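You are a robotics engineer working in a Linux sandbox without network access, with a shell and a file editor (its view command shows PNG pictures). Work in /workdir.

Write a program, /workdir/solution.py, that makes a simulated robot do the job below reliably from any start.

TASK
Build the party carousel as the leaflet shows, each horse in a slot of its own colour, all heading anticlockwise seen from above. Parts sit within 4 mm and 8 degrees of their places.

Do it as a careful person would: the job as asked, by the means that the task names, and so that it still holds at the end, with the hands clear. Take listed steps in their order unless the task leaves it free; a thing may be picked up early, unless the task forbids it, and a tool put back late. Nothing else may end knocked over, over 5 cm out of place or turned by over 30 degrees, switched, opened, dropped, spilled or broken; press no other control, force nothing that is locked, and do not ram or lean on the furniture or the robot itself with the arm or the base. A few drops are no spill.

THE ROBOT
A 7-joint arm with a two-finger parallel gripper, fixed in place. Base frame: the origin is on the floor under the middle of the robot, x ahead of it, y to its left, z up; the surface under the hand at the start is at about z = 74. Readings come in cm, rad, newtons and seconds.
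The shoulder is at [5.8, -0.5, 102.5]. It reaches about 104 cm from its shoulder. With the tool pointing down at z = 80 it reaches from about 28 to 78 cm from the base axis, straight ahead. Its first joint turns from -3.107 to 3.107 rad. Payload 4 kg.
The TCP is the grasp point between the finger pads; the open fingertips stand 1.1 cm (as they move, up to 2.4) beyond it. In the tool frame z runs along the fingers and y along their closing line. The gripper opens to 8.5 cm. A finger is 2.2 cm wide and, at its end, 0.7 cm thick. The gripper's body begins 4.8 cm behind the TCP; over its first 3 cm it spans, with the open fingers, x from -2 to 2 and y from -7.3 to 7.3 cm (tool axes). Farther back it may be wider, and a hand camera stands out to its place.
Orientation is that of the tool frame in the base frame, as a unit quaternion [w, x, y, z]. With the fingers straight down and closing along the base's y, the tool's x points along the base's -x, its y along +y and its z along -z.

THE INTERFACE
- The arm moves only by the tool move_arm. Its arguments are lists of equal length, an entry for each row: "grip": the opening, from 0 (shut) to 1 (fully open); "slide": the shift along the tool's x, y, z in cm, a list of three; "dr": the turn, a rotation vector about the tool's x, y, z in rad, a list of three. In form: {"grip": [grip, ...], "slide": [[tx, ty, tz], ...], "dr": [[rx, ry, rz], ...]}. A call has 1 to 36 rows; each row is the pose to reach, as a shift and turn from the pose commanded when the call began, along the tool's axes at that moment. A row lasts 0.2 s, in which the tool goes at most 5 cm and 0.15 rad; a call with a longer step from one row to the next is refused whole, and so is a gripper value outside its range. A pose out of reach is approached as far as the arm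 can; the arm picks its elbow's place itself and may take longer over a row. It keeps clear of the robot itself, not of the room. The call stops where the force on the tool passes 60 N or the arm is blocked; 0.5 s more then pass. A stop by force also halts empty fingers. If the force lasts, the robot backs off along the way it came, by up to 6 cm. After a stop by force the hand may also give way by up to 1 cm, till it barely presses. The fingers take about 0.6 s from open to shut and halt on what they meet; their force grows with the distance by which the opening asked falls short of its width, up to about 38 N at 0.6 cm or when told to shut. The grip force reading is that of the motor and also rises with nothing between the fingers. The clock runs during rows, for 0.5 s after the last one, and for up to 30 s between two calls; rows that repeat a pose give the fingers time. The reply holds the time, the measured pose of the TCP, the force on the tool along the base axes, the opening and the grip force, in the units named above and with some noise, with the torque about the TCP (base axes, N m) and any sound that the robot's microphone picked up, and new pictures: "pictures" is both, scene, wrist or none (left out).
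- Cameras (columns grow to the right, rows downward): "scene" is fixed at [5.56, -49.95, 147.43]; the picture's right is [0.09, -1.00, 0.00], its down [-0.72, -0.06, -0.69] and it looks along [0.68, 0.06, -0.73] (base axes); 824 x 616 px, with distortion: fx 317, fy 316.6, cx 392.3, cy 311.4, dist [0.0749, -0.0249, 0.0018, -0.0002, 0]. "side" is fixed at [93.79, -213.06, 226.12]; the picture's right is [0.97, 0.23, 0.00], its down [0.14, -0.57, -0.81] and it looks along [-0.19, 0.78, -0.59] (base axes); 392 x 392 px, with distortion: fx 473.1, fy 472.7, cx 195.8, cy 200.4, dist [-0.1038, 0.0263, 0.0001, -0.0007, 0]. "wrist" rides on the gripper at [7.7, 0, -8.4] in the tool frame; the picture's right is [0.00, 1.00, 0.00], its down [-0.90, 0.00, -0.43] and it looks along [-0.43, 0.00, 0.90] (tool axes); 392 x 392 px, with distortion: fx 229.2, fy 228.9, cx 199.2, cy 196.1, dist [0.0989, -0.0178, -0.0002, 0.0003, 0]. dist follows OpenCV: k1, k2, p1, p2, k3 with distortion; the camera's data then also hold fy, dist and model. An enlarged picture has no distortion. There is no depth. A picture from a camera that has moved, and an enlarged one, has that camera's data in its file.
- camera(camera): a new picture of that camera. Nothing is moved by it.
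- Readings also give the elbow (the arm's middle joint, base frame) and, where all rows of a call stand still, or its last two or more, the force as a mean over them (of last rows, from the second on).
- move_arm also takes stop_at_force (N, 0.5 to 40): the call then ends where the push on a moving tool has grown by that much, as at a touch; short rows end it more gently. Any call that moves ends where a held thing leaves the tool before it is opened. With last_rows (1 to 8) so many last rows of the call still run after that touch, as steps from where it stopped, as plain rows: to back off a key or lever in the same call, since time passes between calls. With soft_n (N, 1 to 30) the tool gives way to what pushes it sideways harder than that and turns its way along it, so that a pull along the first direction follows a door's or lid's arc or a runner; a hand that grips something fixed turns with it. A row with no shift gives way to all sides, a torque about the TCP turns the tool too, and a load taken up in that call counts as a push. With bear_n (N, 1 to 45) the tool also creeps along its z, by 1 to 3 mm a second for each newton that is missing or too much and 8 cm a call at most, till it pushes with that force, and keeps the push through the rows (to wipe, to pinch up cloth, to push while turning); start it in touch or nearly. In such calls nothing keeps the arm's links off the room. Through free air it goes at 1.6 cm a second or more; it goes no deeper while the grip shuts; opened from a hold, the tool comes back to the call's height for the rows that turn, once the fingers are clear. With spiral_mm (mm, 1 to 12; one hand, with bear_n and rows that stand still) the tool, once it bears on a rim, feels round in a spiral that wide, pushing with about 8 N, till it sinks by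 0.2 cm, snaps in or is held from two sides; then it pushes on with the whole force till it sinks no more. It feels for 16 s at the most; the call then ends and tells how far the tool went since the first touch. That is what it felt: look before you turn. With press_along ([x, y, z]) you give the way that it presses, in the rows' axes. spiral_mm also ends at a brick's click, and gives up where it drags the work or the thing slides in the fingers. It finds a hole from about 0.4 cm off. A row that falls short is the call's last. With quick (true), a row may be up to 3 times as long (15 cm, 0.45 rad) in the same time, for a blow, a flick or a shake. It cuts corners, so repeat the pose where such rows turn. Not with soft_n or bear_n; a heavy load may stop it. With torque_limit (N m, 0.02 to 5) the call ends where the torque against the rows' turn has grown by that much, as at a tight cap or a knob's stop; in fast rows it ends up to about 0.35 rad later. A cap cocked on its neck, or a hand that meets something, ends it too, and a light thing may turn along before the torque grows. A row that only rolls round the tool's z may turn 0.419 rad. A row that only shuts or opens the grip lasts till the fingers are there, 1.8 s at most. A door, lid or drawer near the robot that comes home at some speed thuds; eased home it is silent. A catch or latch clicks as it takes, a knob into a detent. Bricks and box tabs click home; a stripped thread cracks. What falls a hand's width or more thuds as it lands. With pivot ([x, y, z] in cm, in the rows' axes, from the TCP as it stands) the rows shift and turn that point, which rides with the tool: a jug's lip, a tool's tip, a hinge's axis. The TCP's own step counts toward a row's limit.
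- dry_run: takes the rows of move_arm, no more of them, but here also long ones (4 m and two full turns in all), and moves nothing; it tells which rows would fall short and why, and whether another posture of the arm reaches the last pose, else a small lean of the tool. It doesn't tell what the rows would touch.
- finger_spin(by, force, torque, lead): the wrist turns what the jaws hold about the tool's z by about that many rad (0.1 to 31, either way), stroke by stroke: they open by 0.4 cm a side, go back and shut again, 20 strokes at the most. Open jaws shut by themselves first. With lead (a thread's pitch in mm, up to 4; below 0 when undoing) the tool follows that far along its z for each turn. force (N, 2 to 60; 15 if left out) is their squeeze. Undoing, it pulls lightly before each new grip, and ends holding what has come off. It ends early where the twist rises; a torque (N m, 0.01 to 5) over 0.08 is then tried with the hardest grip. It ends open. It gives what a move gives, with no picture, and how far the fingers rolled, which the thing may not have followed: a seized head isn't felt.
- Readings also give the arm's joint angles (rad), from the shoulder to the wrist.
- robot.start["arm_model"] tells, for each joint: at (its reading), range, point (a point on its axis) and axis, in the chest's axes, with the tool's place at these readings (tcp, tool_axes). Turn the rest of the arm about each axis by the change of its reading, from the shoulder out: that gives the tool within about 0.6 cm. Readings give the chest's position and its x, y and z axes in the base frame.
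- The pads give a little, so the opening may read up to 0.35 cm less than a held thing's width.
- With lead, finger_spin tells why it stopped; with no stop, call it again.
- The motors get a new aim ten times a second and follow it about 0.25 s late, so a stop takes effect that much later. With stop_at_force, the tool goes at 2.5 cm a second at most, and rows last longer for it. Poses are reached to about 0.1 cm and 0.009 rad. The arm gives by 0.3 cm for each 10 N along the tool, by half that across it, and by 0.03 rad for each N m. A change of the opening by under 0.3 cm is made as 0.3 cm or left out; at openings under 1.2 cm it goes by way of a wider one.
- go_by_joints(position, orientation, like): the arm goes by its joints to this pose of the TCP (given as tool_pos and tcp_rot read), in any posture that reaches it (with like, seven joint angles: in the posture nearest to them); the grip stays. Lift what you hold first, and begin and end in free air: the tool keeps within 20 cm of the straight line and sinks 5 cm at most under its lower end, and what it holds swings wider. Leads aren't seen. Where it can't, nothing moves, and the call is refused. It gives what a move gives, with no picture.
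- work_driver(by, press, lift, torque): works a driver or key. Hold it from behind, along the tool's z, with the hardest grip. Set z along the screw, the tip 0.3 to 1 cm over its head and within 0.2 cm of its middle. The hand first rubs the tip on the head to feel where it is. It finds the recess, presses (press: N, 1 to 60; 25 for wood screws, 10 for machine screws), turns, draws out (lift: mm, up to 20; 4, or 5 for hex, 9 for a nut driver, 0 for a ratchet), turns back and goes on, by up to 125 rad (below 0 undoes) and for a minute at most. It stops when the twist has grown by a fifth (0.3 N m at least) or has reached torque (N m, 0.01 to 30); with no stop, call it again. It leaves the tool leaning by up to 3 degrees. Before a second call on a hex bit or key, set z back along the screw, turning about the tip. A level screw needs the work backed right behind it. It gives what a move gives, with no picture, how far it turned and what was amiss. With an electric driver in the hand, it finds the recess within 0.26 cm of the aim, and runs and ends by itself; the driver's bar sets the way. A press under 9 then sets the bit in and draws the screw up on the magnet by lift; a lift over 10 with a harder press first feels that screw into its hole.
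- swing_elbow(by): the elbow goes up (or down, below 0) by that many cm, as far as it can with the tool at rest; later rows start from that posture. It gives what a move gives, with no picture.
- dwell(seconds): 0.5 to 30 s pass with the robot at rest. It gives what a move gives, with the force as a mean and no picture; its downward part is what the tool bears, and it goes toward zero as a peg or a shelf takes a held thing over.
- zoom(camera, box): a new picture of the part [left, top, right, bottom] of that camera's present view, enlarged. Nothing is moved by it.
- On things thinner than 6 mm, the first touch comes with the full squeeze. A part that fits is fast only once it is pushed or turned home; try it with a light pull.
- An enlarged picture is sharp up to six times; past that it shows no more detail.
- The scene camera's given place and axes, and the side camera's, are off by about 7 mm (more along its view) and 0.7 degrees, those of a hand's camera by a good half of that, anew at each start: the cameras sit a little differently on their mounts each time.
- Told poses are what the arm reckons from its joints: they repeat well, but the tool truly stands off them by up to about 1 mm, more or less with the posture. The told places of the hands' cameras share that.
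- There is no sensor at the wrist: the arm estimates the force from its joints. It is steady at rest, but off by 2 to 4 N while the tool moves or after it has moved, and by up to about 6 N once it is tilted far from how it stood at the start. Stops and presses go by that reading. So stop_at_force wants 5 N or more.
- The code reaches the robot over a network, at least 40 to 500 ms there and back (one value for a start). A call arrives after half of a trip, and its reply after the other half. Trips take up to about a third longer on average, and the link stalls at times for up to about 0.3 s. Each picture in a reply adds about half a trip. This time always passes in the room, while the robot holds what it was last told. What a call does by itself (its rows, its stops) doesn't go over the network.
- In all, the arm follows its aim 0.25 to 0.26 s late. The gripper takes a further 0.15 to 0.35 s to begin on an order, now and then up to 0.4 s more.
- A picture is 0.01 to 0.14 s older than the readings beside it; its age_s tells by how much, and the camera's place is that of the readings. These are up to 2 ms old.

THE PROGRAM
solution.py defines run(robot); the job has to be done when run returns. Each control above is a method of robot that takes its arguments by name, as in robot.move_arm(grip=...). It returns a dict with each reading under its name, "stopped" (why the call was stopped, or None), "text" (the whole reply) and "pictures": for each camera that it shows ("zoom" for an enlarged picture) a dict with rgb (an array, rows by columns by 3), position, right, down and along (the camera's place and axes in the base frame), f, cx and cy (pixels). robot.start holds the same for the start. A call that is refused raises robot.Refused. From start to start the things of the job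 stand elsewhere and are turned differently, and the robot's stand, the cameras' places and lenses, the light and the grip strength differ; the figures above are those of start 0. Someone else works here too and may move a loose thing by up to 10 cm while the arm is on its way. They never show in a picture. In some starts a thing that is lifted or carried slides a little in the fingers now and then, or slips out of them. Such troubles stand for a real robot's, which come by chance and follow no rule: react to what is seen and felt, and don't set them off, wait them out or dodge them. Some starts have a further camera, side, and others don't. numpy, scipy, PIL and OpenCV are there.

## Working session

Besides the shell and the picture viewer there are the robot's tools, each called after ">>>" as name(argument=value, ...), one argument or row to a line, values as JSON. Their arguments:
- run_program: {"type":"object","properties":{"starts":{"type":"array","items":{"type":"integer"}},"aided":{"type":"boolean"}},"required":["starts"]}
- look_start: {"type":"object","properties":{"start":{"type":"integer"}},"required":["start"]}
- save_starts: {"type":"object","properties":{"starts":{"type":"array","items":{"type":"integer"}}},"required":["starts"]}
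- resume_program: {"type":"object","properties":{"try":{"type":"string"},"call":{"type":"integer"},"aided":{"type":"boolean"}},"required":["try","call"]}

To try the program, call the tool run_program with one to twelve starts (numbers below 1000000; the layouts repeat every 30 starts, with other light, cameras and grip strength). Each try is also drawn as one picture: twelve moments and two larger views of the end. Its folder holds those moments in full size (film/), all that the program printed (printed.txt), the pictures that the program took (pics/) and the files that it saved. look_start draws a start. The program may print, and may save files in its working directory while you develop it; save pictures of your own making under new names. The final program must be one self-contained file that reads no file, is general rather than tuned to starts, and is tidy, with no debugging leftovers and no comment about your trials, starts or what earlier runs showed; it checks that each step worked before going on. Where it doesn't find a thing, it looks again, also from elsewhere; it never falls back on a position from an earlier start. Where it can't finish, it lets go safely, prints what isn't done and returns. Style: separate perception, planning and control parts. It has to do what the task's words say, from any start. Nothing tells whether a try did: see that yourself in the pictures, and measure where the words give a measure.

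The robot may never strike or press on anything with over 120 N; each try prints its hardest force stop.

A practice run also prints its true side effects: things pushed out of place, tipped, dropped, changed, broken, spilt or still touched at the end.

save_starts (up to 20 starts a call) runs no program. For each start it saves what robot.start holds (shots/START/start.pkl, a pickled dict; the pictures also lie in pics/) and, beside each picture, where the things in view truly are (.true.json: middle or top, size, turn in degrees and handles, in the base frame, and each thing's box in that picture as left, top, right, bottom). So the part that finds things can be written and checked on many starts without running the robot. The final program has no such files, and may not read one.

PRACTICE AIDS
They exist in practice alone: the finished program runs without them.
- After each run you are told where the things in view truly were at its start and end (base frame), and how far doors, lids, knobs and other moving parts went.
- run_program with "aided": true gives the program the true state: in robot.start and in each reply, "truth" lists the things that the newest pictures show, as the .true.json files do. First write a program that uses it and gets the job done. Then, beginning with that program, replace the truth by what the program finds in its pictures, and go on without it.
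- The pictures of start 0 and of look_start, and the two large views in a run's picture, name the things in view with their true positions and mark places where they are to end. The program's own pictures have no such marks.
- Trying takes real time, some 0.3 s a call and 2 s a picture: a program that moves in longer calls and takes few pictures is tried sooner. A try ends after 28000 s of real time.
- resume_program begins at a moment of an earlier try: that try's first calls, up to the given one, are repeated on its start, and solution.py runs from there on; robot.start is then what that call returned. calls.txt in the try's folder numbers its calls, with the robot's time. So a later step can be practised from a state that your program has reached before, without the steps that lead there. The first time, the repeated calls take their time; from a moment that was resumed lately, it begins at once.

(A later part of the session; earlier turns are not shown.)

```bash
cd /workdir; cat dev/p3_camera.py dev/p4_finding.py
```

```text
# =============================================================================
# Perception: cameras, colours and the fitting of shapes to pictures
# =============================================================================

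# For each colour: its hue, the spread of that hue and the range of its saturation.
HUES = {TABLE: (216, 24, 0.18, 0.60), BLUE: (215, 16, 0.44, 1.5), GOLD: (44, 8, 0.30, 1.5),
        WOOD: (29, 7, 0.25, 0.80), RED: (354, 10, 0.50, 1.5), PINK: (332, 12, 0.19, 0.66),
        GREEN: (130, 28, 0.20, 1.5)}

# How a camera may render cream: as most do, warmer or cooler.
CASTS = [(1.08, 1.0, 0.88), (1.23, 1.0, 0.79), (0.96, 1.0, 0.98)]


def likeness(rgb, white):
    """How much each pixel looks like each colour, from 0 to 1, along a new last axis."""
    balanced = (rgb / np.array(white, np.float32)).astype(np.float32).reshape(-1, 1, 3)
    hue, saturation, value = cv2.cvtColor(balanced, cv2.COLOR_RGB2HSV).reshape(-1, 3).T

    def rise(x, at, width):
        return np.clip((x - at) / width + 0.5, 0, 1)

    like = np.zeros((len(hue), ANY + 1), np.float32)
    lit = rise(value, 22, 20)
    for colour, (middle, spread, least, most) in HUES.items():
        like[:, colour] = (np.exp(-0.5 * (wrap(hue - middle, 360) / spread) ** 2) * lit
                           * rise(saturation, least, 0.14) * rise(-saturation, -most, 0.14))
    glaring = rise(rgb.reshape(-1, 3).min(1), 205, 30)
    like[:, TABLE] *= 1 - glaring
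    like[:, CREAM] = np.maximum(rise(-saturation, -0.2, 0.16) * rise(value, 55, 40), glaring)
    like[:, DARK] = rise(-value, -60, 40) * rise(-saturation, -0.4, 0.3)
    like[:, MOTLEY] = 1 - like[:, TABLE]
    like[:, ANY] = 1
    return like.reshape(*rgb.shape[:-1], -1)


class Mount:
    """By how much a camera truly sits off its told place, in its own axes, and how it renders cream."""

    def __init__(self, spread):
        self.twist = np.zeros(6)
        self.spread = np.array(spread, float)
        self.white = CASTS[0]

    def balance(self, views, base_pose):
        """Takes the camera's colour cast from the base's top and from the table round it."""
        tints = []
        for ring, own in ((circle(4.5, 1.8), (1, 1, 1)), (circle(13, 0), (0.8, 1, 1.29))):
            points, samples = apply(base_pose, ring), []
            for view in views:
                pixels = view.project(points)
                samples += list(view.rgb[view.index(pixels[view.shows(pixels) & ~view.blocked(points)])])
            if len(samples) > 12:
                tints.append(np.median([rgb / max(rgb[1], 1) for rgb in samples], axis=0) / own)
        if tints:
            self.white = tuple(np.clip(np.mean(tints, axis=0), (0.88, 1, 0.68), (1.36, 1, 1.08)))


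class View:
    """A picture with the camera that took it and the robot's links, as balls, at that moment."""

    def __init__(self, picture, mount, links=np.zeros((0, 4))):
        self.rgb = np.asarray(picture["rgb"], np.float32)
        self.size = np.array(self.rgb.shape[1::-1])
        axes = np.array([picture["right"], picture["down"], picture["along"]], float).T
        self.told = frame(picture["position"], Rotation.from_matrix(axes).as_matrix())
        self.focal = np.array([picture["f"], picture.get("fy", picture["f"])], float)
        self.middle = np.array([picture["cx"], picture["cy"]], float) - 0.5
        self.distortion = np.array(picture.get("dist", np.zeros(5)), float)
        self.mount = mount
        self.links = links[np.linalg.norm(links[:, :3] - self.told[:3, 3], axis=1) > links[:, 3] + 2]
        self._colours = {}

    @property
    def pose(self):
        return self.told @ frame(self.mount.twist[:3], turn(self.mount.twist[3:]))

    @property
    def colours(self):
        white = self.mount.white
        if white not in self._colours:
            self._colours = {white: likeness(cv2.GaussianBlur(self.rgb, (0, 0), 0.6), white)}
        return self._colours[white]

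    def loosen(self, spread):
        """Gives the view a mount of its own, so that a fit may shift its camera by about that much. Gives the mount."""
        white, self.told = self.mount.white, self.pose
        self.mount = Mount([spread] * 3 + [1e-4] * 3)
        self.mount.white = white
        return self.mount

    def project(self, points):
        """The pixels of points; far outside the picture for those that the lens can't show."""
        local = apply(inverse(self.pose), points)
        flat = local[..., :2] / np.maximum(local[..., 2:], 1e-3)
        x, y = np.moveaxis(np.clip(flat, -3, 3), -1, 0)
        k1, k2, p1, p2, k3 = self.distortion
        r2 = x * x + y * y
        radial = np.where(r2 < 3.2, 1 + r2 * (k1 + r2 * (k2 + r2 * k3)), 9)
        bent = np.stack([x * radial + 2 * p1 * x * y + p2 * (r2 + 2 * x * x),
                         y * radial + 2 * p2 * x * y + p1 * (r2 + 2 * y * y)], -1)
        return bent * self.focal + self.middle

    def shows(self, pixels, border=2):
        return ((pixels >= border) & (pixels <= self.size - 1 - border)).all(-1)

    def on_level(self, pixels, z):
        """Where the pixels' rays meet the level z."""
        flat = ((np.asarray(pixels, float) - self.middle) / self.focal).reshape(-1, 1, 2)
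        flat = cv2.undistortPoints(flat, np.eye(3), self.distortion).reshape(-1, 2)
        pose = self.pose
        rays = np.c_[flat, np.ones(len(flat))] @ pose[:3, :3].T
        return pose[:3, 3] + rays * ((z - pose[2, 3]) / np.minimum(rays[:, 2], -1e-3))[:, None]

    def blocked(self, points):
        """Which points lie behind the robot's own links."""
        eye = self.pose[:3, 3]
        rays, balls = (points - eye).astype(np.float32), (self.links[:, :3] - eye).astype(np.float32)
        along = unit(rays).astype(np.float32) @ balls.T
        grazing = np.sqrt((balls ** 2).sum(1) - self.links[:, 3] ** 2).astype(np.float32)
        return ((along > grazing) & (along < np.linalg.norm(rays, axis=1, keepdims=True))).any(1)

    def pixel_size(self, points):
        return np.linalg.norm(points - self.told[:3, 3], axis=-1) / self.focal[0]

    def index(self, pixels):
        """The rows and columns nearest to pixels."""
        return tuple(np.clip(np.rint(pixels[..., k]), 0, self.size[k] - 1).astype(int) for k in (1, 0))


def cast(eye, points, bodies):
    """For rays from the eye through the points: the share of the way to the first hit, and its colour."""
    rays = (points - eye).astype(np.float32)
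    directions = unit(rays)
    nearness, colours = np.zeros(len(rays)), np.full(len(rays), ANY)
    for mesh, pose in bodies:
        centre = apply(pose, mesh.centre) - eye
        reach = np.linalg.norm(centre)
        near = np.arange(len(rays))
        if reach > mesh.radius:
            near = near[directions @ centre > np.sqrt(reach ** 2 - mesh.radius ** 2)]
        if not len(near):
            continue
        corners = apply(pose, mesh.triangles) - eye
        duals = np.cross(np.roll(corners, -1, 1), np.roll(corners, -2, 1))
        volume = (duals[:, 0] * corners[:, 0]).sum(1)
        facing = volume < -1e-9
        if not facing.any():
            continue
        duals = (duals[facing] / volume[facing, None, None]).astype(np.float32)
        a, b, c = (rays[near] @ duals[:, k].T for k in range(3))
        hits = np.where(np.minimum(np.minimum(a, b), c) >= -1e-5, a + b + c, 0)
        first = hits.argmax(1)
        hit = hits[np.arange(len(near)), first]
        nearer = hit > nearness[near]
        nearness[near[nearer]] = hit[nearer]
        colours[near[nearer]] = mesh.colours[facing][first[nearer]]
    return 1 / np.maximum(nearness, 1e-9), colours


Outline = namedtuple("Outline", "points across left right")


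def outline(view, mesh, pose, others, count=300, apart=0.0):
    """Points on a body's edges that the view shows, in the body's frame, with the colours on their sides.

    across leads from each point to where its right colour lies, at least `apart` off.
    """
    eye = view.pose[:3, 3]
    local_eye = apply(inverse(pose), eye)
    facing = ((local_eye - mesh.triangles[:, 0]) * mesh.normals).sum(1)[mesh.sides] > 0
    edges = mesh.edges[(mesh.sharp & facing.any(1)) | (facing[:, 0] != facing[:, 1])]
    ends = view.project(apply(pose, edges))
    edges = edges[(ends.max(1) > 0).all(1) & (ends.min(1) < view.size).all(1)]
    lengths = np.linalg.norm(np.diff(unit(edges - local_eye), axis=1)[:, 0], axis=1)
    total = np.cumsum(np.r_[0, lengths])
    count = int(min(count, total[-1] * view.focal[0] / 2))
    at = (np.arange(count) + 0.5) / max(count, 1) * total[-1]
    index = np.searchsorted(total, at) - 1
    start, along = edges[index, 0], edges[index, 1] - edges[index, 0]
    points = start + along * ((at - total[index]) / lengths[index])[:, None]
    world = apply(pose, points)
    across = unit(np.cross(along, points - local_eye)) * np.maximum(1.8 * view.pixel_size(world), apart)[:, None]
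    probes = np.concatenate([world, apply(pose, points - across), apply(pose, points + across)])
    share, colours = cast(eye, probes, [(mesh, pose), *others])
    share, (_, left, right) = share.reshape(3, -1), colours.reshape(3, -1)
    seen = ((1 - share[0]) * np.linalg.norm(world - eye, axis=1) < 0.05) & view.shows(view.project(world))
    seen[seen] = ~view.blocked(probes.reshape(3, -1, 3)[:, seen].reshape(-1, 3)).reshape(3, -1).any(0)
    return Outline(points[seen], across[seen], left[seen], right[seen])


def side_likeness(like, own, opposite):
    """How well colours suit a side; where the side's colour is unknown, it has to differ from the opposite one."""
    rows = np.arange(len(own))
    return np.where((own == ANY)[:, None], 1 - like[rows, :, opposite], like[rows, :, own])


Matches = namedtuple("Matches", "points pixels normals weights colours")


def match_edges(view, line, pose, reach):
    """Seeks each outline point's edge in the picture, up to `reach` cm across it."""
    world = apply(pose, line.points)
    pixels = view.project(world)
    ahead = view.project(apply(pose, line.points + line.across)) - pixels
    along = np.cross(line.across @ pose[:3, :3].T, unit(world - view.pose[:3, 3]))
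    normals = unit((view.project(world + along) - pixels) @ [[0, 1], [-1, 0]])
    normals *= np.sign((normals * ahead).sum(1, keepdims=True))
    span = max(reach / np.median(view.pixel_size(world)), 2.5)
    step = max(1.0, span / 14)
    offsets = np.arange(-np.ceil(span / step) - 3, np.ceil(span / step) + 4) * step
    spots = (pixels[:, None] + normals[:, None] * offsets[:, None]).astype(np.float32)
    image = cv2.GaussianBlur(view.rgb, (0, 0), 0.6 * step)
    profile = cv2.remap(image, spots, None, cv2.INTER_LINEAR, borderMode=cv2.BORDER_REPLICATE)
    like = likeness(profile, view.mount.white)
    left = side_likeness(like, line.left, line.right)
    right = side_likeness(like, line.right, line.left)
    suits = np.maximum(left[:, :-6], left[:, 1:-5]) * np.maximum(right[:, 5:-1], right[:, 6:])
    slope = np.linalg.norm(profile[:, 2:] - profile[:, :-2], axis=2)[:, 1:-1]
    before, here, after = slope[:, :-2], slope[:, 1:-1], slope[:, 2:]
    peak = (here >= before) & (here > after) & (here > 7)
    score = peak * here / (here + 25) * (0.08 + suits) * np.exp(-0.5 * (offsets[3:-3] / span) ** 2)
    rows, best = np.arange(len(pixels)), score.argmax(1)
    before, here, after = before[rows, best], here[rows, best], after[rows, best]
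    offset = offsets[3:-3][best] + step * 0.5 * (after - before) / np.maximum(2 * here - before - after, 1e-6)
    weights = score[rows, best] * np.where(line.left != line.right, 1, 0.4)
    return Matches(line.points, pixels + normals * offset[:, None], normals, weights, np.c_[line.left, line.right])


def misfit(view, matches, pose):
    return ((view.project(apply(pose, matches.points)) - matches.pixels) * matches.normals).sum(1)


def spreads(shift=(0, 0, 0), tilt=0.0, spin=0.0):
    """Twists, one a row, by which a pose may be off: shifts along x, y, z, tilts and a spin about z."""
    twists = np.diag([*shift, tilt, tilt, spin]).astype(float)
    return twists[twists.any(1)]


class Guess:
    """A body's pose as it is being fitted. It may move along `freedoms`, each row a likely amount."""

    def __init__(self, mesh, pose, freedoms, about=None):
        self.mesh, self.start, self.freedoms = mesh, pose, np.reshape(freedoms, (-1, 6))
        self.about = apply(pose, mesh.centre) if about is None else about
        self.amounts = np.zeros(len(self.freedoms))
        self.agreement, self.count = 0.0, 0
        self.covariance = np.eye(len(self.amounts))

    @property
    def pose(self):
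        return nudged(self.start, self.amounts @ self.freedoms, self.about)

    def judge(self, findings):
        """Notes how many edge points were sought and, colour by colour alike, what share was found."""
        found, colours = [np.zeros(0, bool)], [np.zeros((0, 2), int)]
        for view, matches, size in findings:
            telling = matches.colours[:, 0] != matches.colours[:, 1]
            close = np.abs(misfit(view, matches, self.pose)) < max(1.0, 0.05 / size)
            found.append((close & (matches.weights > 0.15))[telling])
            colours.append(matches.colours[telling])
        found, colours = np.concatenate(found), np.concatenate(colours)
        groups = [found[(colours == colour).any(1)] for colour in np.unique(self.mesh.colours)]
        weights = np.array([min(len(group), 20) for group in groups])
        self.count = len(found)
        shares = [group.mean() if len(group) else 0 for group in groups]
        self.agreement = weights @ shares / max(weights.sum(), 12)

    def doubt(self, point):
        """The standard deviations along x, y and z of a point that rides with the body."""
        moves = self.freedoms[:, :3] + np.cross(self.freedoms[:, 3:], point - self.about)
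        return np.sqrt(np.diag(moves.T @ self.covariance @ moves))


def fit(views, guesses, others, reaches=(0.5, 0.25, 0.1, 0.04), mounts=(), count=300):
    """Moves the guesses, and the given camera mounts, till their edges lie on those of the pictures."""
    unknowns = [(guess.amounts, np.ones(len(guess.amounts))) for guess in guesses]
    unknowns += [(mount.twist, mount.spread) for mount in mounts]
    bounds = np.cumsum([0] + [len(values) for values, _ in unknowns])
    pairs = []
    for reach in reaches:
        pairs = []
        for view, (k, guess) in itertools.product(views, enumerate(guesses)):
            rest = others + [(other.mesh, other.pose) for other in guesses if other is not guess]
            line = outline(view, guess.mesh, guess.pose, rest, count)
            if len(line.points) >= 6:
                size = np.median(view.pixel_size(apply(guess.pose, line.points)))
                moving = [k] + [len(guesses) + m for m, mount in enumerate(mounts) if mount is view.mount]
                pairs.append((view, guess, match_edges(view, line, guess.pose, reach), size, moving))
        for share in (0.8, 0.4, 0.25):
            normal = np.eye(bounds[-1])
< truncated lines 292-320 >
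    clarity and extent: how well, and with how many edge points, it has shown in the scene camera
    where it stands now. shunned: the tool poses at which it could not be taken there. handled:
    whether the fingers have been at it, so that it may have come to rest anyhow.
    """

    def __init__(self, kind, pose, support=None, handled=False):
        self.kind, self.pose, self.support, self.handled = kind, pose, support, handled
        self.clarity, self.extent, self.shunned = 0.0, 0, []

    @property
    def root(self):
        return self.support.root if self.support else self

    @property
    def body(self):
        return self.kind.mesh, self.pose

    @property
    def middle(self):
        return apply(self.pose, self.kind.mesh.centre)

    @property
    def skin(self):
        return apply(self.pose, self.kind.skin)


def best_views(views, point, count):
    """The views that show a point, the finest first."""
    showing = [view for view in views if view.shows(view.project(point), 8) and not view.blocked(point[None])[0]]
    return sorted(showing, key=lambda view: view.pixel_size(point))[:count]


def unexplained(view, things):
    """Which pixels show neither a known thing nor the dark of the robot."""
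    mask = (view.colours[..., DARK] < 0.5).astype(np.uint8)
    for thing in things:
        pixels = view.project(apply(thing.pose, thing.kind.skin[::3]))
        pixels = pixels[view.shows(pixels, -60)]
        if len(pixels):
            cv2.fillConvexPoly(mask, cv2.convexHull(np.rint(pixels).astype(np.int32)), 0)
    return mask


def colour_share(views, masks, spots, offsets, colours):
    """For each spot: how much the points at these offsets from it have one of the colours, within the masks."""
    total, count = np.zeros(len(spots)), np.zeros(len(spots))
    for view, mask in zip(views, masks):
        pixels = view.project(spots[:, None] + offsets)
        seen = view.shows(pixels) * mask[view.index(pixels)]
        total = total + (view.colours[view.index(pixels)][..., colours].max(-1) * seen).sum(1)
        count = count + seen.sum(1)
    return total / np.maximum(count + 0.1 * len(offsets), len(offsets))


def outline_score(views, kind, pose, shifts, others):
    """For each shift of a pose: how well the colours beside its edges suit the pictures."""
    total, count = np.zeros(len(shifts)), 0
    for view in views:
        line = outline(view, kind.mesh, pose, others, 110, kind.grain)
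        points, across, left, right = (values[line.left != line.right] for values in line)
        suits = 1
        for side, own, opposite in ((-1, left, right), (1, right, left)):
            index = view.index(view.project(apply(pose, points + side * across) + shifts[:, None]))
            suits = suits * np.where(own == ANY, 1 - view.colours[(*index, opposite)], view.colours[(*index, own)])
        total, count = total + suits.sum(1), count + len(points)
    return total / max(count, 25)


def grid(low, high, step):
    """Spots on the table's level, in rows and columns."""
    x, y = np.meshgrid(np.arange(low[0], high[0], step), np.arange(low[1], high[1], step))
    return np.stack([x, y, np.full_like(x, TABLE_TOP)], -1)


def beyond(hull, points):
    """How far points lie outside a convex outline on the table; below zero inside."""
    return (points[:, :2] @ hull.equations[:, :2].T + hull.equations[:, 2]).max(1)


def likely_poses(views, kind, rest, spots, things, most):
    """Poses at some of the spots at which a thing of this kind may rest, each with its score."""
    upright = lean_of(rest) < 0.1
    core = apply(rest, UP * kind.core[0])
    colours = np.unique(kind.mesh.colours)
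    masks = [unexplained(view, things) for view in views]
    spots = spots[colour_share(views, masks, spots, core[None], colours) > 0.4]
    probes = np.r_[core + circle(kind.core[1], 0, 8) * (1 if upright else 0.5), [0.5 * core, core]]
    spots = spots[colour_share(views, masks, spots, probes, colours) > 0.55]
    sweep = np.linalg.norm(apply(rest, kind.skin)[:, :2], axis=1).max()
    promise = (sum(np.sqrt(colour_share(views, masks, spots, probes, [colour])) for colour in colours)
               + colour_share(views, masks, spots, circle(sweep + 1.5, 0, 12), [TABLE]))
    turns = kind.turns if upright else 1
    yaws = np.arange(0, 2 * np.pi / turns, 1.5 * kind.grain / sweep) if turns else [0.0]
    others, found = [thing.body for thing in things], []
    while len(spots) and len(found) < most:
        spot = spots[promise.argmax()]
        near = np.linalg.norm(spots - spot, axis=1) < 5 * kind.grain + 2
        chosen = best_views(views, spot + core, 3)
        scores = np.array([outline_score(chosen, kind, frame(spot, yaw=yaw) @ rest, spots[near] - spot, others)
                           for yaw in yaws])
        yaw, shift = np.unravel_index(scores.argmax(), scores.shape)
        found.append((scores.max(), frame(spots[near][shift], yaw=yaws[yaw]) @ rest))
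        spots, promise = spots[~near], promise[~near]
    return found


def refined(views, kind, pose, others, shift, spin, mounts=()):
    """Fits a thing that rests at about this pose, give or take the shift and the spin."""
    lying = lean_of(pose) > 0.1
    tilt = 0.15 if lying else 0.02 if kind in HORSES.values() else 0.0
    freedoms = spreads((shift, shift, 0.15 if lying else 0.01), tilt, spin if kind.turns or lying else 0.0)
    guess = Guess(kind.mesh, pose, freedoms, None if lying else pose[:3, 3])
    fit(views, [guess], others, np.geomspace(1.5 * shift, 0.05, 3 + int(shift > 0.3) + int(shift > 0.9)), mounts)
    return guess


def grounded(kind, pose, view):
    """A fitted pose, moved along the line of sight till the thing touches the table, if it nearly does."""
    height = apply(pose, kind.skin)[:, 2].min() - TABLE_TOP
    sight = unit(pose[:3, 3] - view.pose[:3, 3])
    return shifted(pose, sight * height / max(-sight[2], 0.5)) if height < 0.25 else pose


def seated_guess(thing, slack=1.0):
    """A guess for a thing that stands level but may have been nudged."""
    spin = 0.03 * slack if thing.kind.turns else 0.0
    return Guess(thing.kind.mesh, thing.pose, spreads((0.2 * slack, 0.2 * slack, 0.03), 0.0, spin), thing.pose[:3, 3])


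def held_guess(kind, pose, tool, rolls):
    """A guess for a part between the pads. rolls: whether they hold it by a round stretch."""
    x, y, z = tool[:3, :3].T
    swings = [0.025 * y, 0.01 * np.cross(y, pose[:3, 2])]
    if kind.turns:
        swings.append((0.08 if rolls else 0.01) * pose[:3, 2])
    freedoms = [[*shift, 0, 0, 0] for shift in (0.1 * x, 0.04 * y, 0.1 * z)] + [[0, 0, 0, *swing] for swing in swings]
    return Guess(kind.mesh, pose, freedoms, tool[:3, 3] + z)


def slipped_pose(view, kind, pose, tool, most, swings, others):
    """Where a held part is, given that it may have slid down between the pads by up to `most`, or swung there."""
    closing, leads = tool[:3, 1], []
    down = unit(closing * closing[2] - UP)
    for swing, slide in itertools.product(swings, np.arange(-0.25, max(most, 0.1), 0.25)):
        start = nudged(pose, np.r_[down * slide, closing * swing], apply(tool, UP))
        guess = Guess(kind.mesh, start, [[*down * 0.1, 0, 0, 0], [*closing * 0.03, 0, 0, 0]])
        fit([view], [guess], others, (0.12, 0.08), count=200)
        leads.append((guess.agreement - 0.03 * abs(slide) - 0.04 * (slide != 0), guess.pose))
    return max(leads, key=lambda lead: lead[0])[1]


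def hole_turn(view, pose):
    """By how much the square hole under the post is turned from the pose, and how plainly it shows."""
    def brightness(radii):
        points = apply(pose, np.stack([circle(radius, 0, 72) for radius in radii]))
        pixels = view.project(points).astype(np.float32)
        return cv2.remap(view.rgb.sum(2), pixels, None, cv2.INTER_LINEAR).mean(0)

    corners, face = brightness(np.linspace(1.12, 1.38, 6)), brightness(np.linspace(1.53, 1.67, 3))
    difference = np.abs(corners / max(np.median(face), 1) - 1)
    wave = (difference * np.exp(4j * np.arange(72) * np.pi / 36)).mean()
    return np.angle(-wave) / 4, abs(wave) / max(difference.std(), 1e-6)


FIXTURES = {DECK: 1, RACK: 1, CANOPY: 1, HOLDER: 1, LEAFLET: 1}
SMALL_PARTS = {COLUMN: 1, POST: 1, JAR: 4, FLAG: 1}
STOCK = {BASE: 1, **FIXTURES, **SMALL_PARTS, **{horse: 2 for horse in HORSES.values()}}


class Tabletop:
    """All that is known to stand on the table."""

    def __init__(self):
        self.things, self.lost = [], []
        self.edge = None

    def trace_edge(self, views):
        """Widens the table's known outline by the largest stretch of its colour in the views."""
        spots = grid((-40, -125), (130, 125), 1.0)
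        masks = [unexplained(view, []) for view in views]
        share = colour_share(views, masks, spots.reshape(-1, 3), np.zeros((1, 3)), [TABLE]).reshape(spots.shape[:2])
        bare = cv2.morphologyEx((share > 0.55).astype(np.uint8), cv2.MORPH_OPEN, np.ones((3, 3), np.uint8))
        count, labels = cv2.connectedComponents(cv2.dilate(bare, np.ones((9, 9), np.uint8)))
        points = [thing.skin[::20, :2] for thing in self.things]
        if count > 1:
            points.append(spots[(labels == np.bincount(labels[bare > 0]).argmax()) & (bare > 0)][:, :2])
        if self.edge is not None:
            points.append(self.edge.points[self.edge.vertices])
        self.edge = ConvexHull(np.concatenate(points))

    def spots(self, step, margin):
        """Spots all over the table; while its outline is unknown, all over the arm's easy reach."""
        if self.edge is None:
            spots = grid((-10, -80), (80, 80), step).reshape(-1, 3)
            return spots[np.abs(np.linalg.norm(spots[:, :2], axis=1) - 52) < 28]
        spots = grid(self.edge.min_bound, self.edge.max_bound, step).reshape(-1, 3)
        return spots[beyond(self.edge, spots) < -margin]

    def of_kind(self, kind):
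        return [thing for thing in self.things if thing.kind is kind]

    def lacking(self, kinds=STOCK):
        """The kinds of which something is unaccounted for, other than by having fallen from the hand."""
        known = [thing.kind for thing in self.things] + [thing.kind for thing in self.lost if thing.handled]
        return [kind for kind in kinds if known.count(kind) < STOCK[kind]]

    def borne_by(self, support):
        """A thing and all that rests on it."""
        return [support] + [above for thing in self.things if thing.support is support
                            for above in self.borne_by(thing)]

    def bodies(self, without=()):
        return [thing.body for thing in self.things if thing not in without]

    def whole(self, root):
        """A thing together with all that rests on it, as one thing."""
        members = self.borne_by(root)
        if len(members) == 1:
            return root
        solids = [placed((member.kind.mesh.triangles, member.kind.mesh.colours), inverse(root.pose) @ member.pose)
                  for member in members]
        return Thing(Kind(root.kind.name, solids, 1, root.kind.core, root.kind.grain), root.pose)

    def relocate(self, thing, pose):
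        change = pose @ inverse(thing.pose)
        for member in self.borne_by(thing):
            member.pose = change @ member.pose

    def forget(self, thing):
        gone = self.borne_by(thing)
        self.things = [other for other in self.things if other not in gone]
        self.lost += gone[::-1]

    def possible(self, kind, pose):
        """Whether a thing could stand there: in room of its own and, if it is the leaflet, facing the work."""
        if not self.things:
            return True
        if kind is LEAFLET and pose[:3, 0] @ (pose[:3, 3] - self.things[0].middle) < 0:
            return False
        return self.contact(kind, pose) < 0.25

    def contact(self, kind, pose):
        """What share of its surface a thing at that pose would have in common with those that are known."""
        skin = cKDTree(np.concatenate([thing.skin for thing in self.things]))
        return (skin.query(apply(pose, kind.skin[::7]), distance_upper_bound=1)[0] < 0.3).mean()

    def sightings(self, views, kind, rests, count):
        """Fitted guesses at where some things of a kind may be."""
        spots = self.spots(max(kind.grain, 0.45), 1.5)
        leads = [lead for rest in rests for lead in likely_poses(views, kind, rest, spots, self.things, count + 8)]
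        leads = [pose for score, pose in sorted(leads, key=lambda lead: -lead[0]) if score > 0.22]
        return [refined(best_views(views, apply(pose, kind.mesh.centre), 5), kind, pose, self.bodies(), kind.grain, 0.2)
                for pose in leads[:count + 2]]

    def seek(self, views, kinds, sure, lying=False):
        """Adds the lacking things of these kinds that the views show, the plainest first."""
        found = [(guess, kind) for kind in self.lacking(kinds)
                 for guess in self.sightings(views, kind, kind.rests if lying else kind.rests[:1],
                                             STOCK[kind] - len(self.of_kind(kind)))]
        for guess, kind in sorted(found, key=lambda pair: -pair[0].agreement):
            if guess.agreement > sure and self.lacking([kind]) and self.possible(kind, guess.pose):
                self.things.append(Thing(kind, guess.pose))

    def begin_with_base(self, views):
        """Starts afresh with the base, whatever the colour cast of the view that shows it. Gives the base, or None."""
        self.things, self.lost = [], []
        for white, view in itertools.product(CASTS, views):
            view.mount.white = white
            self.seek([view], [BASE], 0.3)
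            if self.things:
                return self.things[0]
        return None

    def seek_in_stalls(self, views, rack):
        """Adds the lacking horses that stand in the rack."""
        found = []
        for stall in STALLS:
            place = rack.pose @ stall.pose
            options = [(kind, place @ frame(yaw=yaw)) for kind in self.lacking(HORSES.values()) for yaw in (0, np.pi)]
            if options and all(gap(thing.pose, place)[0] > 1 for thing in self.things):
                chosen = best_views(views, place[:3, 3] + UP * 3, 5)
                kind, pose = max(options, key=lambda one: outline_score(chosen, *one, np.zeros((1, 3)), self.bodies()))
                found.append((refined(chosen, kind, pose, self.bodies(), 0.15, 0.05).agreement, kind, pose))
        for agreement, kind, pose in sorted(found, key=lambda one: -one[0]):
            if agreement > 0.17 and self.lacking([kind]):
                self.things.append(Thing(kind, pose, rack))

    def take_stock(self, views):
        """Adds whatever is lacking and shows in the views."""
        self.seek(views, FIXTURES, 0.45)
        for rack in self.of_kind(RACK):
            self.seek_in_stalls(views, rack)
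        self.seek(views, SMALL_PARTS, 0.65)
        self.seek(views, [*SMALL_PARTS, *HORSES.values()], 0.5, lying=True)
```

```bash
cd /workdir; sed -n 286,312p dev/p3_camera.py; sed -n 1,12p dev/p4_finding.py; cat dev/p4b_strays.py dev/p5_arm.py
```

```text
            if len(line.points) >= 6:
                size = np.median(view.pixel_size(apply(guess.pose, line.points)))
                moving = [k] + [len(guesses) + m for m, mount in enumerate(mounts) if mount is view.mount]
                pairs.append((view, guess, match_edges(view, line, guess.pose, reach), size, moving))
        for share in (0.8, 0.4, 0.25):
            normal = np.eye(bounds[-1])
            pull = -np.concatenate([values / scale for values, scale in unknowns])
            for view, guess, matches, size, moving in pairs:
                errors = misfit(view, matches, guess.pose)
                jacobian = np.zeros((len(errors), bounds[-1]))
                for k in moving:
                    values, scale = unknowns[k]
                    for i in range(len(values)):
                        values[i] += 1e-3 * scale[i]
                        jacobian[:, bounds[k] + i] = (misfit(view, matches, guess.pose) - errors) * 1e3
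                        values[i] -= 1e-3 * scale[i]
                width = max(share * reach / size, 0.7)
                weights = matches.weights / (1 + (errors / width) ** 2) ** 2 / (1 + (0.03 / size) ** 2)
                normal += jacobian.T @ (jacobian * weights[:, None])
                pull -= jacobian.T @ (errors * weights)
            covariance = np.linalg.inv(normal)
            for k, (values, scale) in enumerate(unknowns):
                values += (covariance @ pull)[bounds[k]:bounds[k + 1]] * scale
    for k, guess in enumerate(guesses):
        guess.covariance = covariance[bounds[k]:bounds[k + 1], bounds[k]:bounds[k + 1]]
        guess.judge([(view, matches, size) for view, owner, matches, size, _ in pairs if owner is guess])
    return pairs


# =============================================================================
# Perception: finding things and keeping track of them
# =============================================================================

class Thing:
    """Something on the table. One that sits in a seat has a support and moves along with it.

    clarity and extent: how well, and with how many edge points, it has shown in the scene camera
    where it stands now. shunned: the tool poses at which it could not be taken there. handled:
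    whether the fingers have been at it, so that it may have come to rest anyhow.


# =============================================================================
# Perception: parts that have fallen and may rest anywhere, in any attitude
# =============================================================================

def foreseen(view, tabletop):
    """For each pixel: how far off lies what it ought to show, and the colour of that, ANY where it is unknown."""
    step, eye = view.size[0] // 196, view.pose[:3, 3]
    pixels = np.stack(np.meshgrid(*(np.arange(step / 2 - 0.5, size, step) for size in view.size)), -1)
    depths, colours = [], []
    for ground in np.array_split(view.on_level(pixels, TABLE_TOP), 12):
        share, colour = cast(eye, ground, tabletop.bodies())
        colour[(colour == ANY) & (beyond(tabletop.edge, ground) < -0.5)] = TABLE
        printed = cast(eye, ground, [leaflet.body for leaflet in tabletop.of_kind(LEAFLET)])[1] != ANY
        colours.append(np.where(printed | view.blocked(ground), ANY, colour))
        depths.append(np.minimum(share, 1) * np.linalg.norm(ground - eye, axis=1))
    return [cv2.resize(np.concatenate(values).reshape(pixels.shape[:2]).astype(np.float32), view.size.tolist(),
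                       interpolation=cv2.INTER_NEAREST) for values in (depths, colours)]


def surprises(view, expected, sought):
    """For each pixel and sought colour: how much it shows that colour unforeseen, and whether it could tell."""
    reach = 2 * int(0.25 / view.pixel_size(view.on_level(view.middle, TABLE_TOP)[0]) + 1) + 1
    near = np.stack([cv2.dilate((expected == colour).astype(np.uint8), np.ones((reach, reach)))
                     for colour in range(ANY + 1)], -1)
    explained = view.colours * near
    novel = 1 - explained.max(-1)
    groups = [(RED, CREAM) if colour in (RED, CREAM) else (colour,) for colour in sought]
    shown = np.stack([view.colours[..., group].max(-1) * novel for group in groups], -1)
    masked = np.stack([explained[..., (*group, ANY)].max(-1) for group in groups], -1)
    return shown, np.maximum(1 - masked, shown)


class Traces:
    """How strongly some views show each of a kind's colours, unforeseen, in the cells of the space round a point."""

    STEP, REACH, HEIGHT = 0.5, 27, 28

    def __init__(self, views, kind, tabletop, middle):
        self.kind, sought = kind, np.unique(kind.mesh.colours)
        self.shape = (np.array([2 * self.REACH, 2 * self.REACH, self.HEIGHT]) / self.STEP).astype(int)
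        self.corner = np.array([middle[0] - self.REACH, middle[1] - self.REACH, TABLE_TOP - self.STEP])
        self.cells = self.corner + (np.indices(self.shape).reshape(3, -1).T + 0.5) * self.STEP
        total, count = np.zeros((2, len(self.cells), len(sought)), np.float32)
        for view in views:
            depth, expected = foreseen(view, tabletop)
            shown, telling = surprises(view, expected, sought)
            pixels = view.project(self.cells)
            index = view.index(pixels)
            seen = view.shows(pixels) & (np.linalg.norm(self.cells - view.pose[:3, 3], axis=1) < depth[index] + 0.2)
            total, count = total + shown[index] * seen[:, None], count + telling[index] * seen[:, None]
        strength = (total / np.maximum(count + 0.5, 2.5)).reshape(*self.shape, -1)
        self.strength = np.pad(strength[1:-1, 1:-1, 1:-1], [(1, 1)] * 3 + [(0, 0)])
        self.anchor = UP * kind.core[0]
        mesh, chance = kind.mesh, np.random.default_rng(0)
        areas = np.linalg.norm(np.cross(*(mesh.triangles[:, 1:] - mesh.triangles[:, :1]).swapaxes(0, 1)), axis=1)
        areas /= np.sqrt(np.bincount(mesh.colours, areas)[mesh.colours])
        faces = chance.choice(len(areas), 160, p=areas / areas.sum())
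        self.points = np.einsum("fk,fkd->fd", chance.dirichlet([1, 1, 1], 160), mesh.triangles[faces]) - self.anchor
        self.channels = np.searchsorted(sought, mesh.colours[faces])

    def score(self, places, rotations, count=160):
        """How well the kind suits the traces with its core at the places and in the rotations, broadcast together."""
        points = places[..., None, :] + self.points[:count] @ np.swapaxes(rotations, -1, -2)
        x, y, z = np.moveaxis(np.clip(((points - self.corner) / self.STEP).astype(int), 0, self.shape - 1), -1, 0)
        return self.strength[x, y, z, self.channels[:count]].mean(-1)

    def hot_spots(self, count):
        """The cells round the likeliest places of the kind's core."""
        heat = gaussian_filter(self.strength.max(-1) ** 2, self.kind.mesh.radius / 4 / self.STEP).ravel()
        stride = 5 * (1 + int(self.kind.core[1] / 2))
        for _ in range(count):
            distances = np.linalg.norm(self.cells - self.cells[heat.argmax()], axis=1)
            near = np.flatnonzero(distances < 0.5 * self.kind.mesh.radius + 1.5)
            yield self.cells[near[np.argsort(-heat[near])[::stride][:120]]]
            heat[distances < self.kind.mesh.radius] = 0

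    def leads(self, count):
        """The poses that suit the traces best and differ from each other."""
        chance = np.random.default_rng(0)
        attitudes = Rotation.from_quat(chance.normal(size=(2500 if self.kind.turns else 500, 4))).as_matrix()
        if self.kind in (DECK, CANOPY):
            attitudes = attitudes[attitudes[:, 2, 2] > 0.45]
        starts = []
        for cells in self.hot_spots(3):
            scores = np.array([self.score(cell, attitudes, 50) for cell in cells])
            starts += [(cells[scores[:, k].argmax()], attitudes[k]) for k in np.argsort(-scores.max(0))[:24]]
        places, rotations = map(np.array, zip(*starts))
        rows = np.arange(len(places))
        for scale in np.geomspace(1, 0.2, 14):
            steps = chance.normal(size=(40, 6)) * scale * (np.arange(40) > 0)[:, None]
            places = places[:, None] + 0.4 * steps[:, :3]
            rotations = Rotation.from_rotvec(0.14 * steps[:, 3:]).as_matrix() @ rotations[:, None]
            scores = self.score(places, rotations)
            places, rotations = places[rows, scores.argmax(1)], rotations[rows, scores.argmax(1)]
        poses = []
        for k in np.argsort(-scores.max(1)):
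            pose = frame(places[k] - rotations[k] @ self.anchor, rotations[k])
            if scores[k].max() > 0.15 and not any(alike(self.kind, pose, other, 0.8, 0.3) for other in poses):
                poses.append(pose)
        return poses[:count]


def alike(kind, first, second, distance, angle):
    """Whether a thing looks the same at two poses, to within a distance at its core and an angle."""
    between = inverse(first) @ second
    spin = wrap(yaw_of(between), 2 * np.pi / kind.turns) if kind.turns else 0.0
    core = UP * kind.core[0]
    return np.linalg.norm(apply(between, core) - core) < distance and np.hypot(lean_of(between), spin) < angle


def free_fit(views, kind, pose, others, shift, swing, mounts=()):
    """Fits a thing that may be off a pose every way, by about that shift and that swing."""
    axes = pose[:3, :3].T if kind.turns else pose[:3, :2].T
    guess = Guess(kind.mesh, pose, [*spreads([shift] * 3), *np.c_[0 * axes, swing * axes]])
    fit(views, [guess], others, np.geomspace(1.5 * shift, 0.05, 5), mounts)
    return guess


def seated_poses(tabletop, kind):
    """The poses that a part may have in those seats that are free, whether meant for it or not."""
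    if kind in HORSES.values():
        seats, yaws = [(BASE, slot) for slot in SLOTS] + [(RACK, stall) for stall in STALLS], (0, np.pi)
    else:
        seats = [(support, seat) for part, support, seat in STEPS if part is kind]
        yaws = np.arange(0, 2 * np.pi / kind.turns, 0.4 if kind is FLAG else 0.2) if kind in (FLAG, CANOPY) else [0]
    places = [thing.pose @ seat.pose for support, seat in seats for thing in tabletop.of_kind(support)]
    return [place @ frame(yaw=yaw) for place in places for yaw in yaws
            if all(gap(thing.pose, place)[0] > 0.6 for thing in tabletop.things)]


def likeliest(views, tabletop, kind, middle, leads=()):
    """How a fallen part most likely rests: on the table, in a seat or anyhow near a point.

    Gives how sure that is, from 0 to 1, and the pose.
    """
    def fitted(pose, shift, swing):
        chosen = best_views(views, apply(pose, kind.mesh.centre), 5)
        return free_fit(chosen, kind, pose, tabletop.bodies(), shift, swing)

    plain = tabletop.sightings(views, kind, kind.rests, 1)
    plain += [fitted(pose, 0.12, 0.04) for pose in seated_poses(tabletop, kind)]
    spins = np.arange(3) * 2 * np.pi / 3 / kind.turns if kind.turns > 1 else [0]
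    leads = [*leads, *Traces(views, kind, tabletop, middle).leads(6)]
    odd = [fitted(pose @ frame(yaw=spin), 0.4, 0.15) for pose in leads for spin in spins]
    ranked = [((guess.agreement - 0.07 * (guess in odd)) * np.sqrt(min(guess.count / 150, 1)), guess.pose)
              for guess in plain + odd]
    ranked.sort(key=lambda one: -one[0])
    return next(((sure, pose) for sure, pose in ranked if tabletop.contact(kind, pose) < 0.7), (0.0, None))


# =============================================================================
# Planning: what the arm reaches and the ways it takes
# =============================================================================

UPPER_ARM, FOREARM, WRIST_TO_TCP = 42.1, 31.4, 30.95
JOINT_BOUNDS = np.array([[-2.9, 2.9], [-2.0, 2.0], [-1, 1], [0.3, 2.42], [-2.7, 2.7], [0.2, 1.95], [-2.85, 2.85]])


def upright_tool(heading):
    """The tool pointing down, its camera looking toward the heading."""
    return turn(UP * heading) @ np.diag([-1.0, 1.0, -1.0])


class Kinematics:
    """The arm with its elbow straight above the line from shoulder to wrist."""

    def __init__(self, start):
        chest = frame(start["chest position"], np.transpose(start["chest axes"]))
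        first, second = apply(chest, start["arm_model"]["point"][:2])
        self.shoulder = np.array([first[0], first[1], second[2]])

    def bearing(self, point):
        return np.arctan2(point[1] - self.shoulder[1], point[0] - self.shoulder[0])

    def posture(self, pose):
        """The joint angles for a tool pose; a wrist out of reach gives a straight elbow."""
        wrist = pose[:3, 3] - WRIST_TO_TCP * pose[:3, 2]
        span = np.linalg.norm(wrist - self.shoulder)
        elbow = np.arccos(np.clip((span ** 2 - UPPER_ARM ** 2 - FOREARM ** 2) / (2 * UPPER_ARM * FOREARM), -1, 1))
        lean = (np.arccos((wrist - self.shoulder)[2] / span)
                - np.arctan2(FOREARM * np.sin(elbow), UPPER_ARM + FOREARM * np.cos(elbow)))
        bearing = self.bearing(wrist)
        hand = (turn(UP * bearing) @ turn([0, lean + elbow, 0])).T @ pose[:3, :3]
        return np.array([bearing, lean, 0, elbow, -np.arctan2(hand[1, 2], hand[0, 2]),
                         np.arccos(np.clip(hand[2, 2], -1, 1)), np.arctan2(hand[2, 1], hand[2, 0])])

    def slack(self, pose):
        """How far the joints stay from their bounds at a pose; below zero it is out of reach."""
        angles = self.posture(pose)
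        return min((angles - JOINT_BOUNDS[:, 0]).min(), (JOINT_BOUNDS[:, 1] - angles).min())

    def elbow(self, pose):
        bearing, lean = self.posture(pose)[:2]
        return self.shoulder + turn(UP * bearing) @ turn([0, lean, 0]) @ UP * UPPER_ARM

    def stance(self, pose):
        """A tool pose as bearing, distance, height, roll and the three terms of its tilt."""
        point = pose[:3, 3]
        bearing, heading = self.bearing(point), np.arctan2(-pose[0, 1], pose[1, 1])
        return np.array([bearing, np.hypot(*(point - self.shoulder)[:2]), point[2], (heading - bearing) % (2 * np.pi),
                         *turn_vector(upright_tool(heading).T @ pose[:3, :3])])

    def pose_at(self, stance):
        bearing, distance, height, roll = stance[:4]
        x, y = self.shoulder[:2] + distance * np.array([np.cos(bearing), np.sin(bearing)])
        return frame((x, y, height), upright_tool(bearing + roll) @ turn(stance[4:]))

    def within_reach(self, pose, leaning=0.0):
        """The pose, drawn toward the middle of the arm's range as far as need be.

        One that lies too far out is first leant outward, by up to that angle.
        """
        outward = turn(UP * self.bearing(pose[:3, 3]))[:, 0]
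        for _ in range(100):
            elbow = self.posture(pose)[3]
            if JOINT_BOUNDS[3, 0] + 0.1 < elbow < JOINT_BOUNDS[3, 1] - 0.02:
                break
            if elbow < 1.5 and leaning > 0:
                pose, leaning = frame(pose[:3, 3], turn(np.cross(outward, UP) * 0.04) @ pose[:3, :3]), leaning - 0.04
            else:
                pose = shifted(pose, outward * (0.5 if elbow > 1.5 else -0.5))
        return pose

    def sweep(self, start, end):
        """Poses from start to end, round the shoulder and never through the last joint's stop."""
        first, last = self.stance(start), self.stance(end)
        change = np.abs(last - first)
        count = int(max(gap(start, end)[0] / 3, change[[0, *range(3, 7)]].max() / 0.15)) + 2
        return [self.pose_at(stance) for stance in np.linspace(first, last, count)]

    def pose_of(self, angles):
        bearing, lean, _, elbow, twist, bend, roll = angles
        upper, fore = (turn(UP * bearing) @ turn([0, angle, 0]) for angle in (lean, lean + elbow))
        hand = fore @ turn(-UP * twist) @ turn([0, bend, 0]) @ turn(UP * (np.pi - roll))
        return frame(self.shoulder + (UPPER_ARM * upper + FOREARM * fore + WRIST_TO_TCP * hand) @ UP, hand)

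    def swing(self, start, end):
        """Poses from start to end with all joints turning evenly."""
        first, last = self.posture(start), self.posture(end)
        count = int(np.abs(last - first).max() / 0.08) + 2
        return [self.pose_of(angles) for angles in np.linspace(first, last, count)]

    def links(self, pose, opening, elbow=None):
        """The hand and the arm as balls."""
        elbow = self.elbow(pose) if elbow is None else elbow
        wrist = pose[:3, 3] - WRIST_TO_TCP * pose[:3, 2]
        return np.concatenate([moved_beads(pose, hand_beads(round(opening, 1))), beads(wrist, elbow, 5.0),
                               beads(elbow, self.shoulder, 5.5)])


def blend(start, end, share):
    rotation = start[:3, :3] @ turn(share * turn_vector(start[:3, :3].T @ end[:3, :3]))
    return frame(start[:3, 3] + share * (end[:3, 3] - start[:3, 3]), rotation)


def paced(poses, step, swing=0.125):
    """One pose for each row of a move along the poses, gathering and losing speed gently."""
    lengths = [max(distance / step, angle / swing, 1e-6) for distance, angle in map(gap, poses, poses[1:])]
    marks = np.cumsum([0, *lengths])
    for count in itertools.count(1):
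        speeds = np.minimum(np.minimum(np.arange(1, count + 1), np.arange(count, 0, -1)) / 2.5, 1)
        if speeds.sum() >= marks[-1]:
            break
    places = np.interp(np.cumsum(speeds) / speeds.sum() * marks[-1], marks, np.arange(len(poses)))
    legs = np.minimum(places.astype(int), len(poses) - 2)
    return [blend(poses[leg], poses[leg + 1], place - leg) for leg, place in zip(legs, places)]
```

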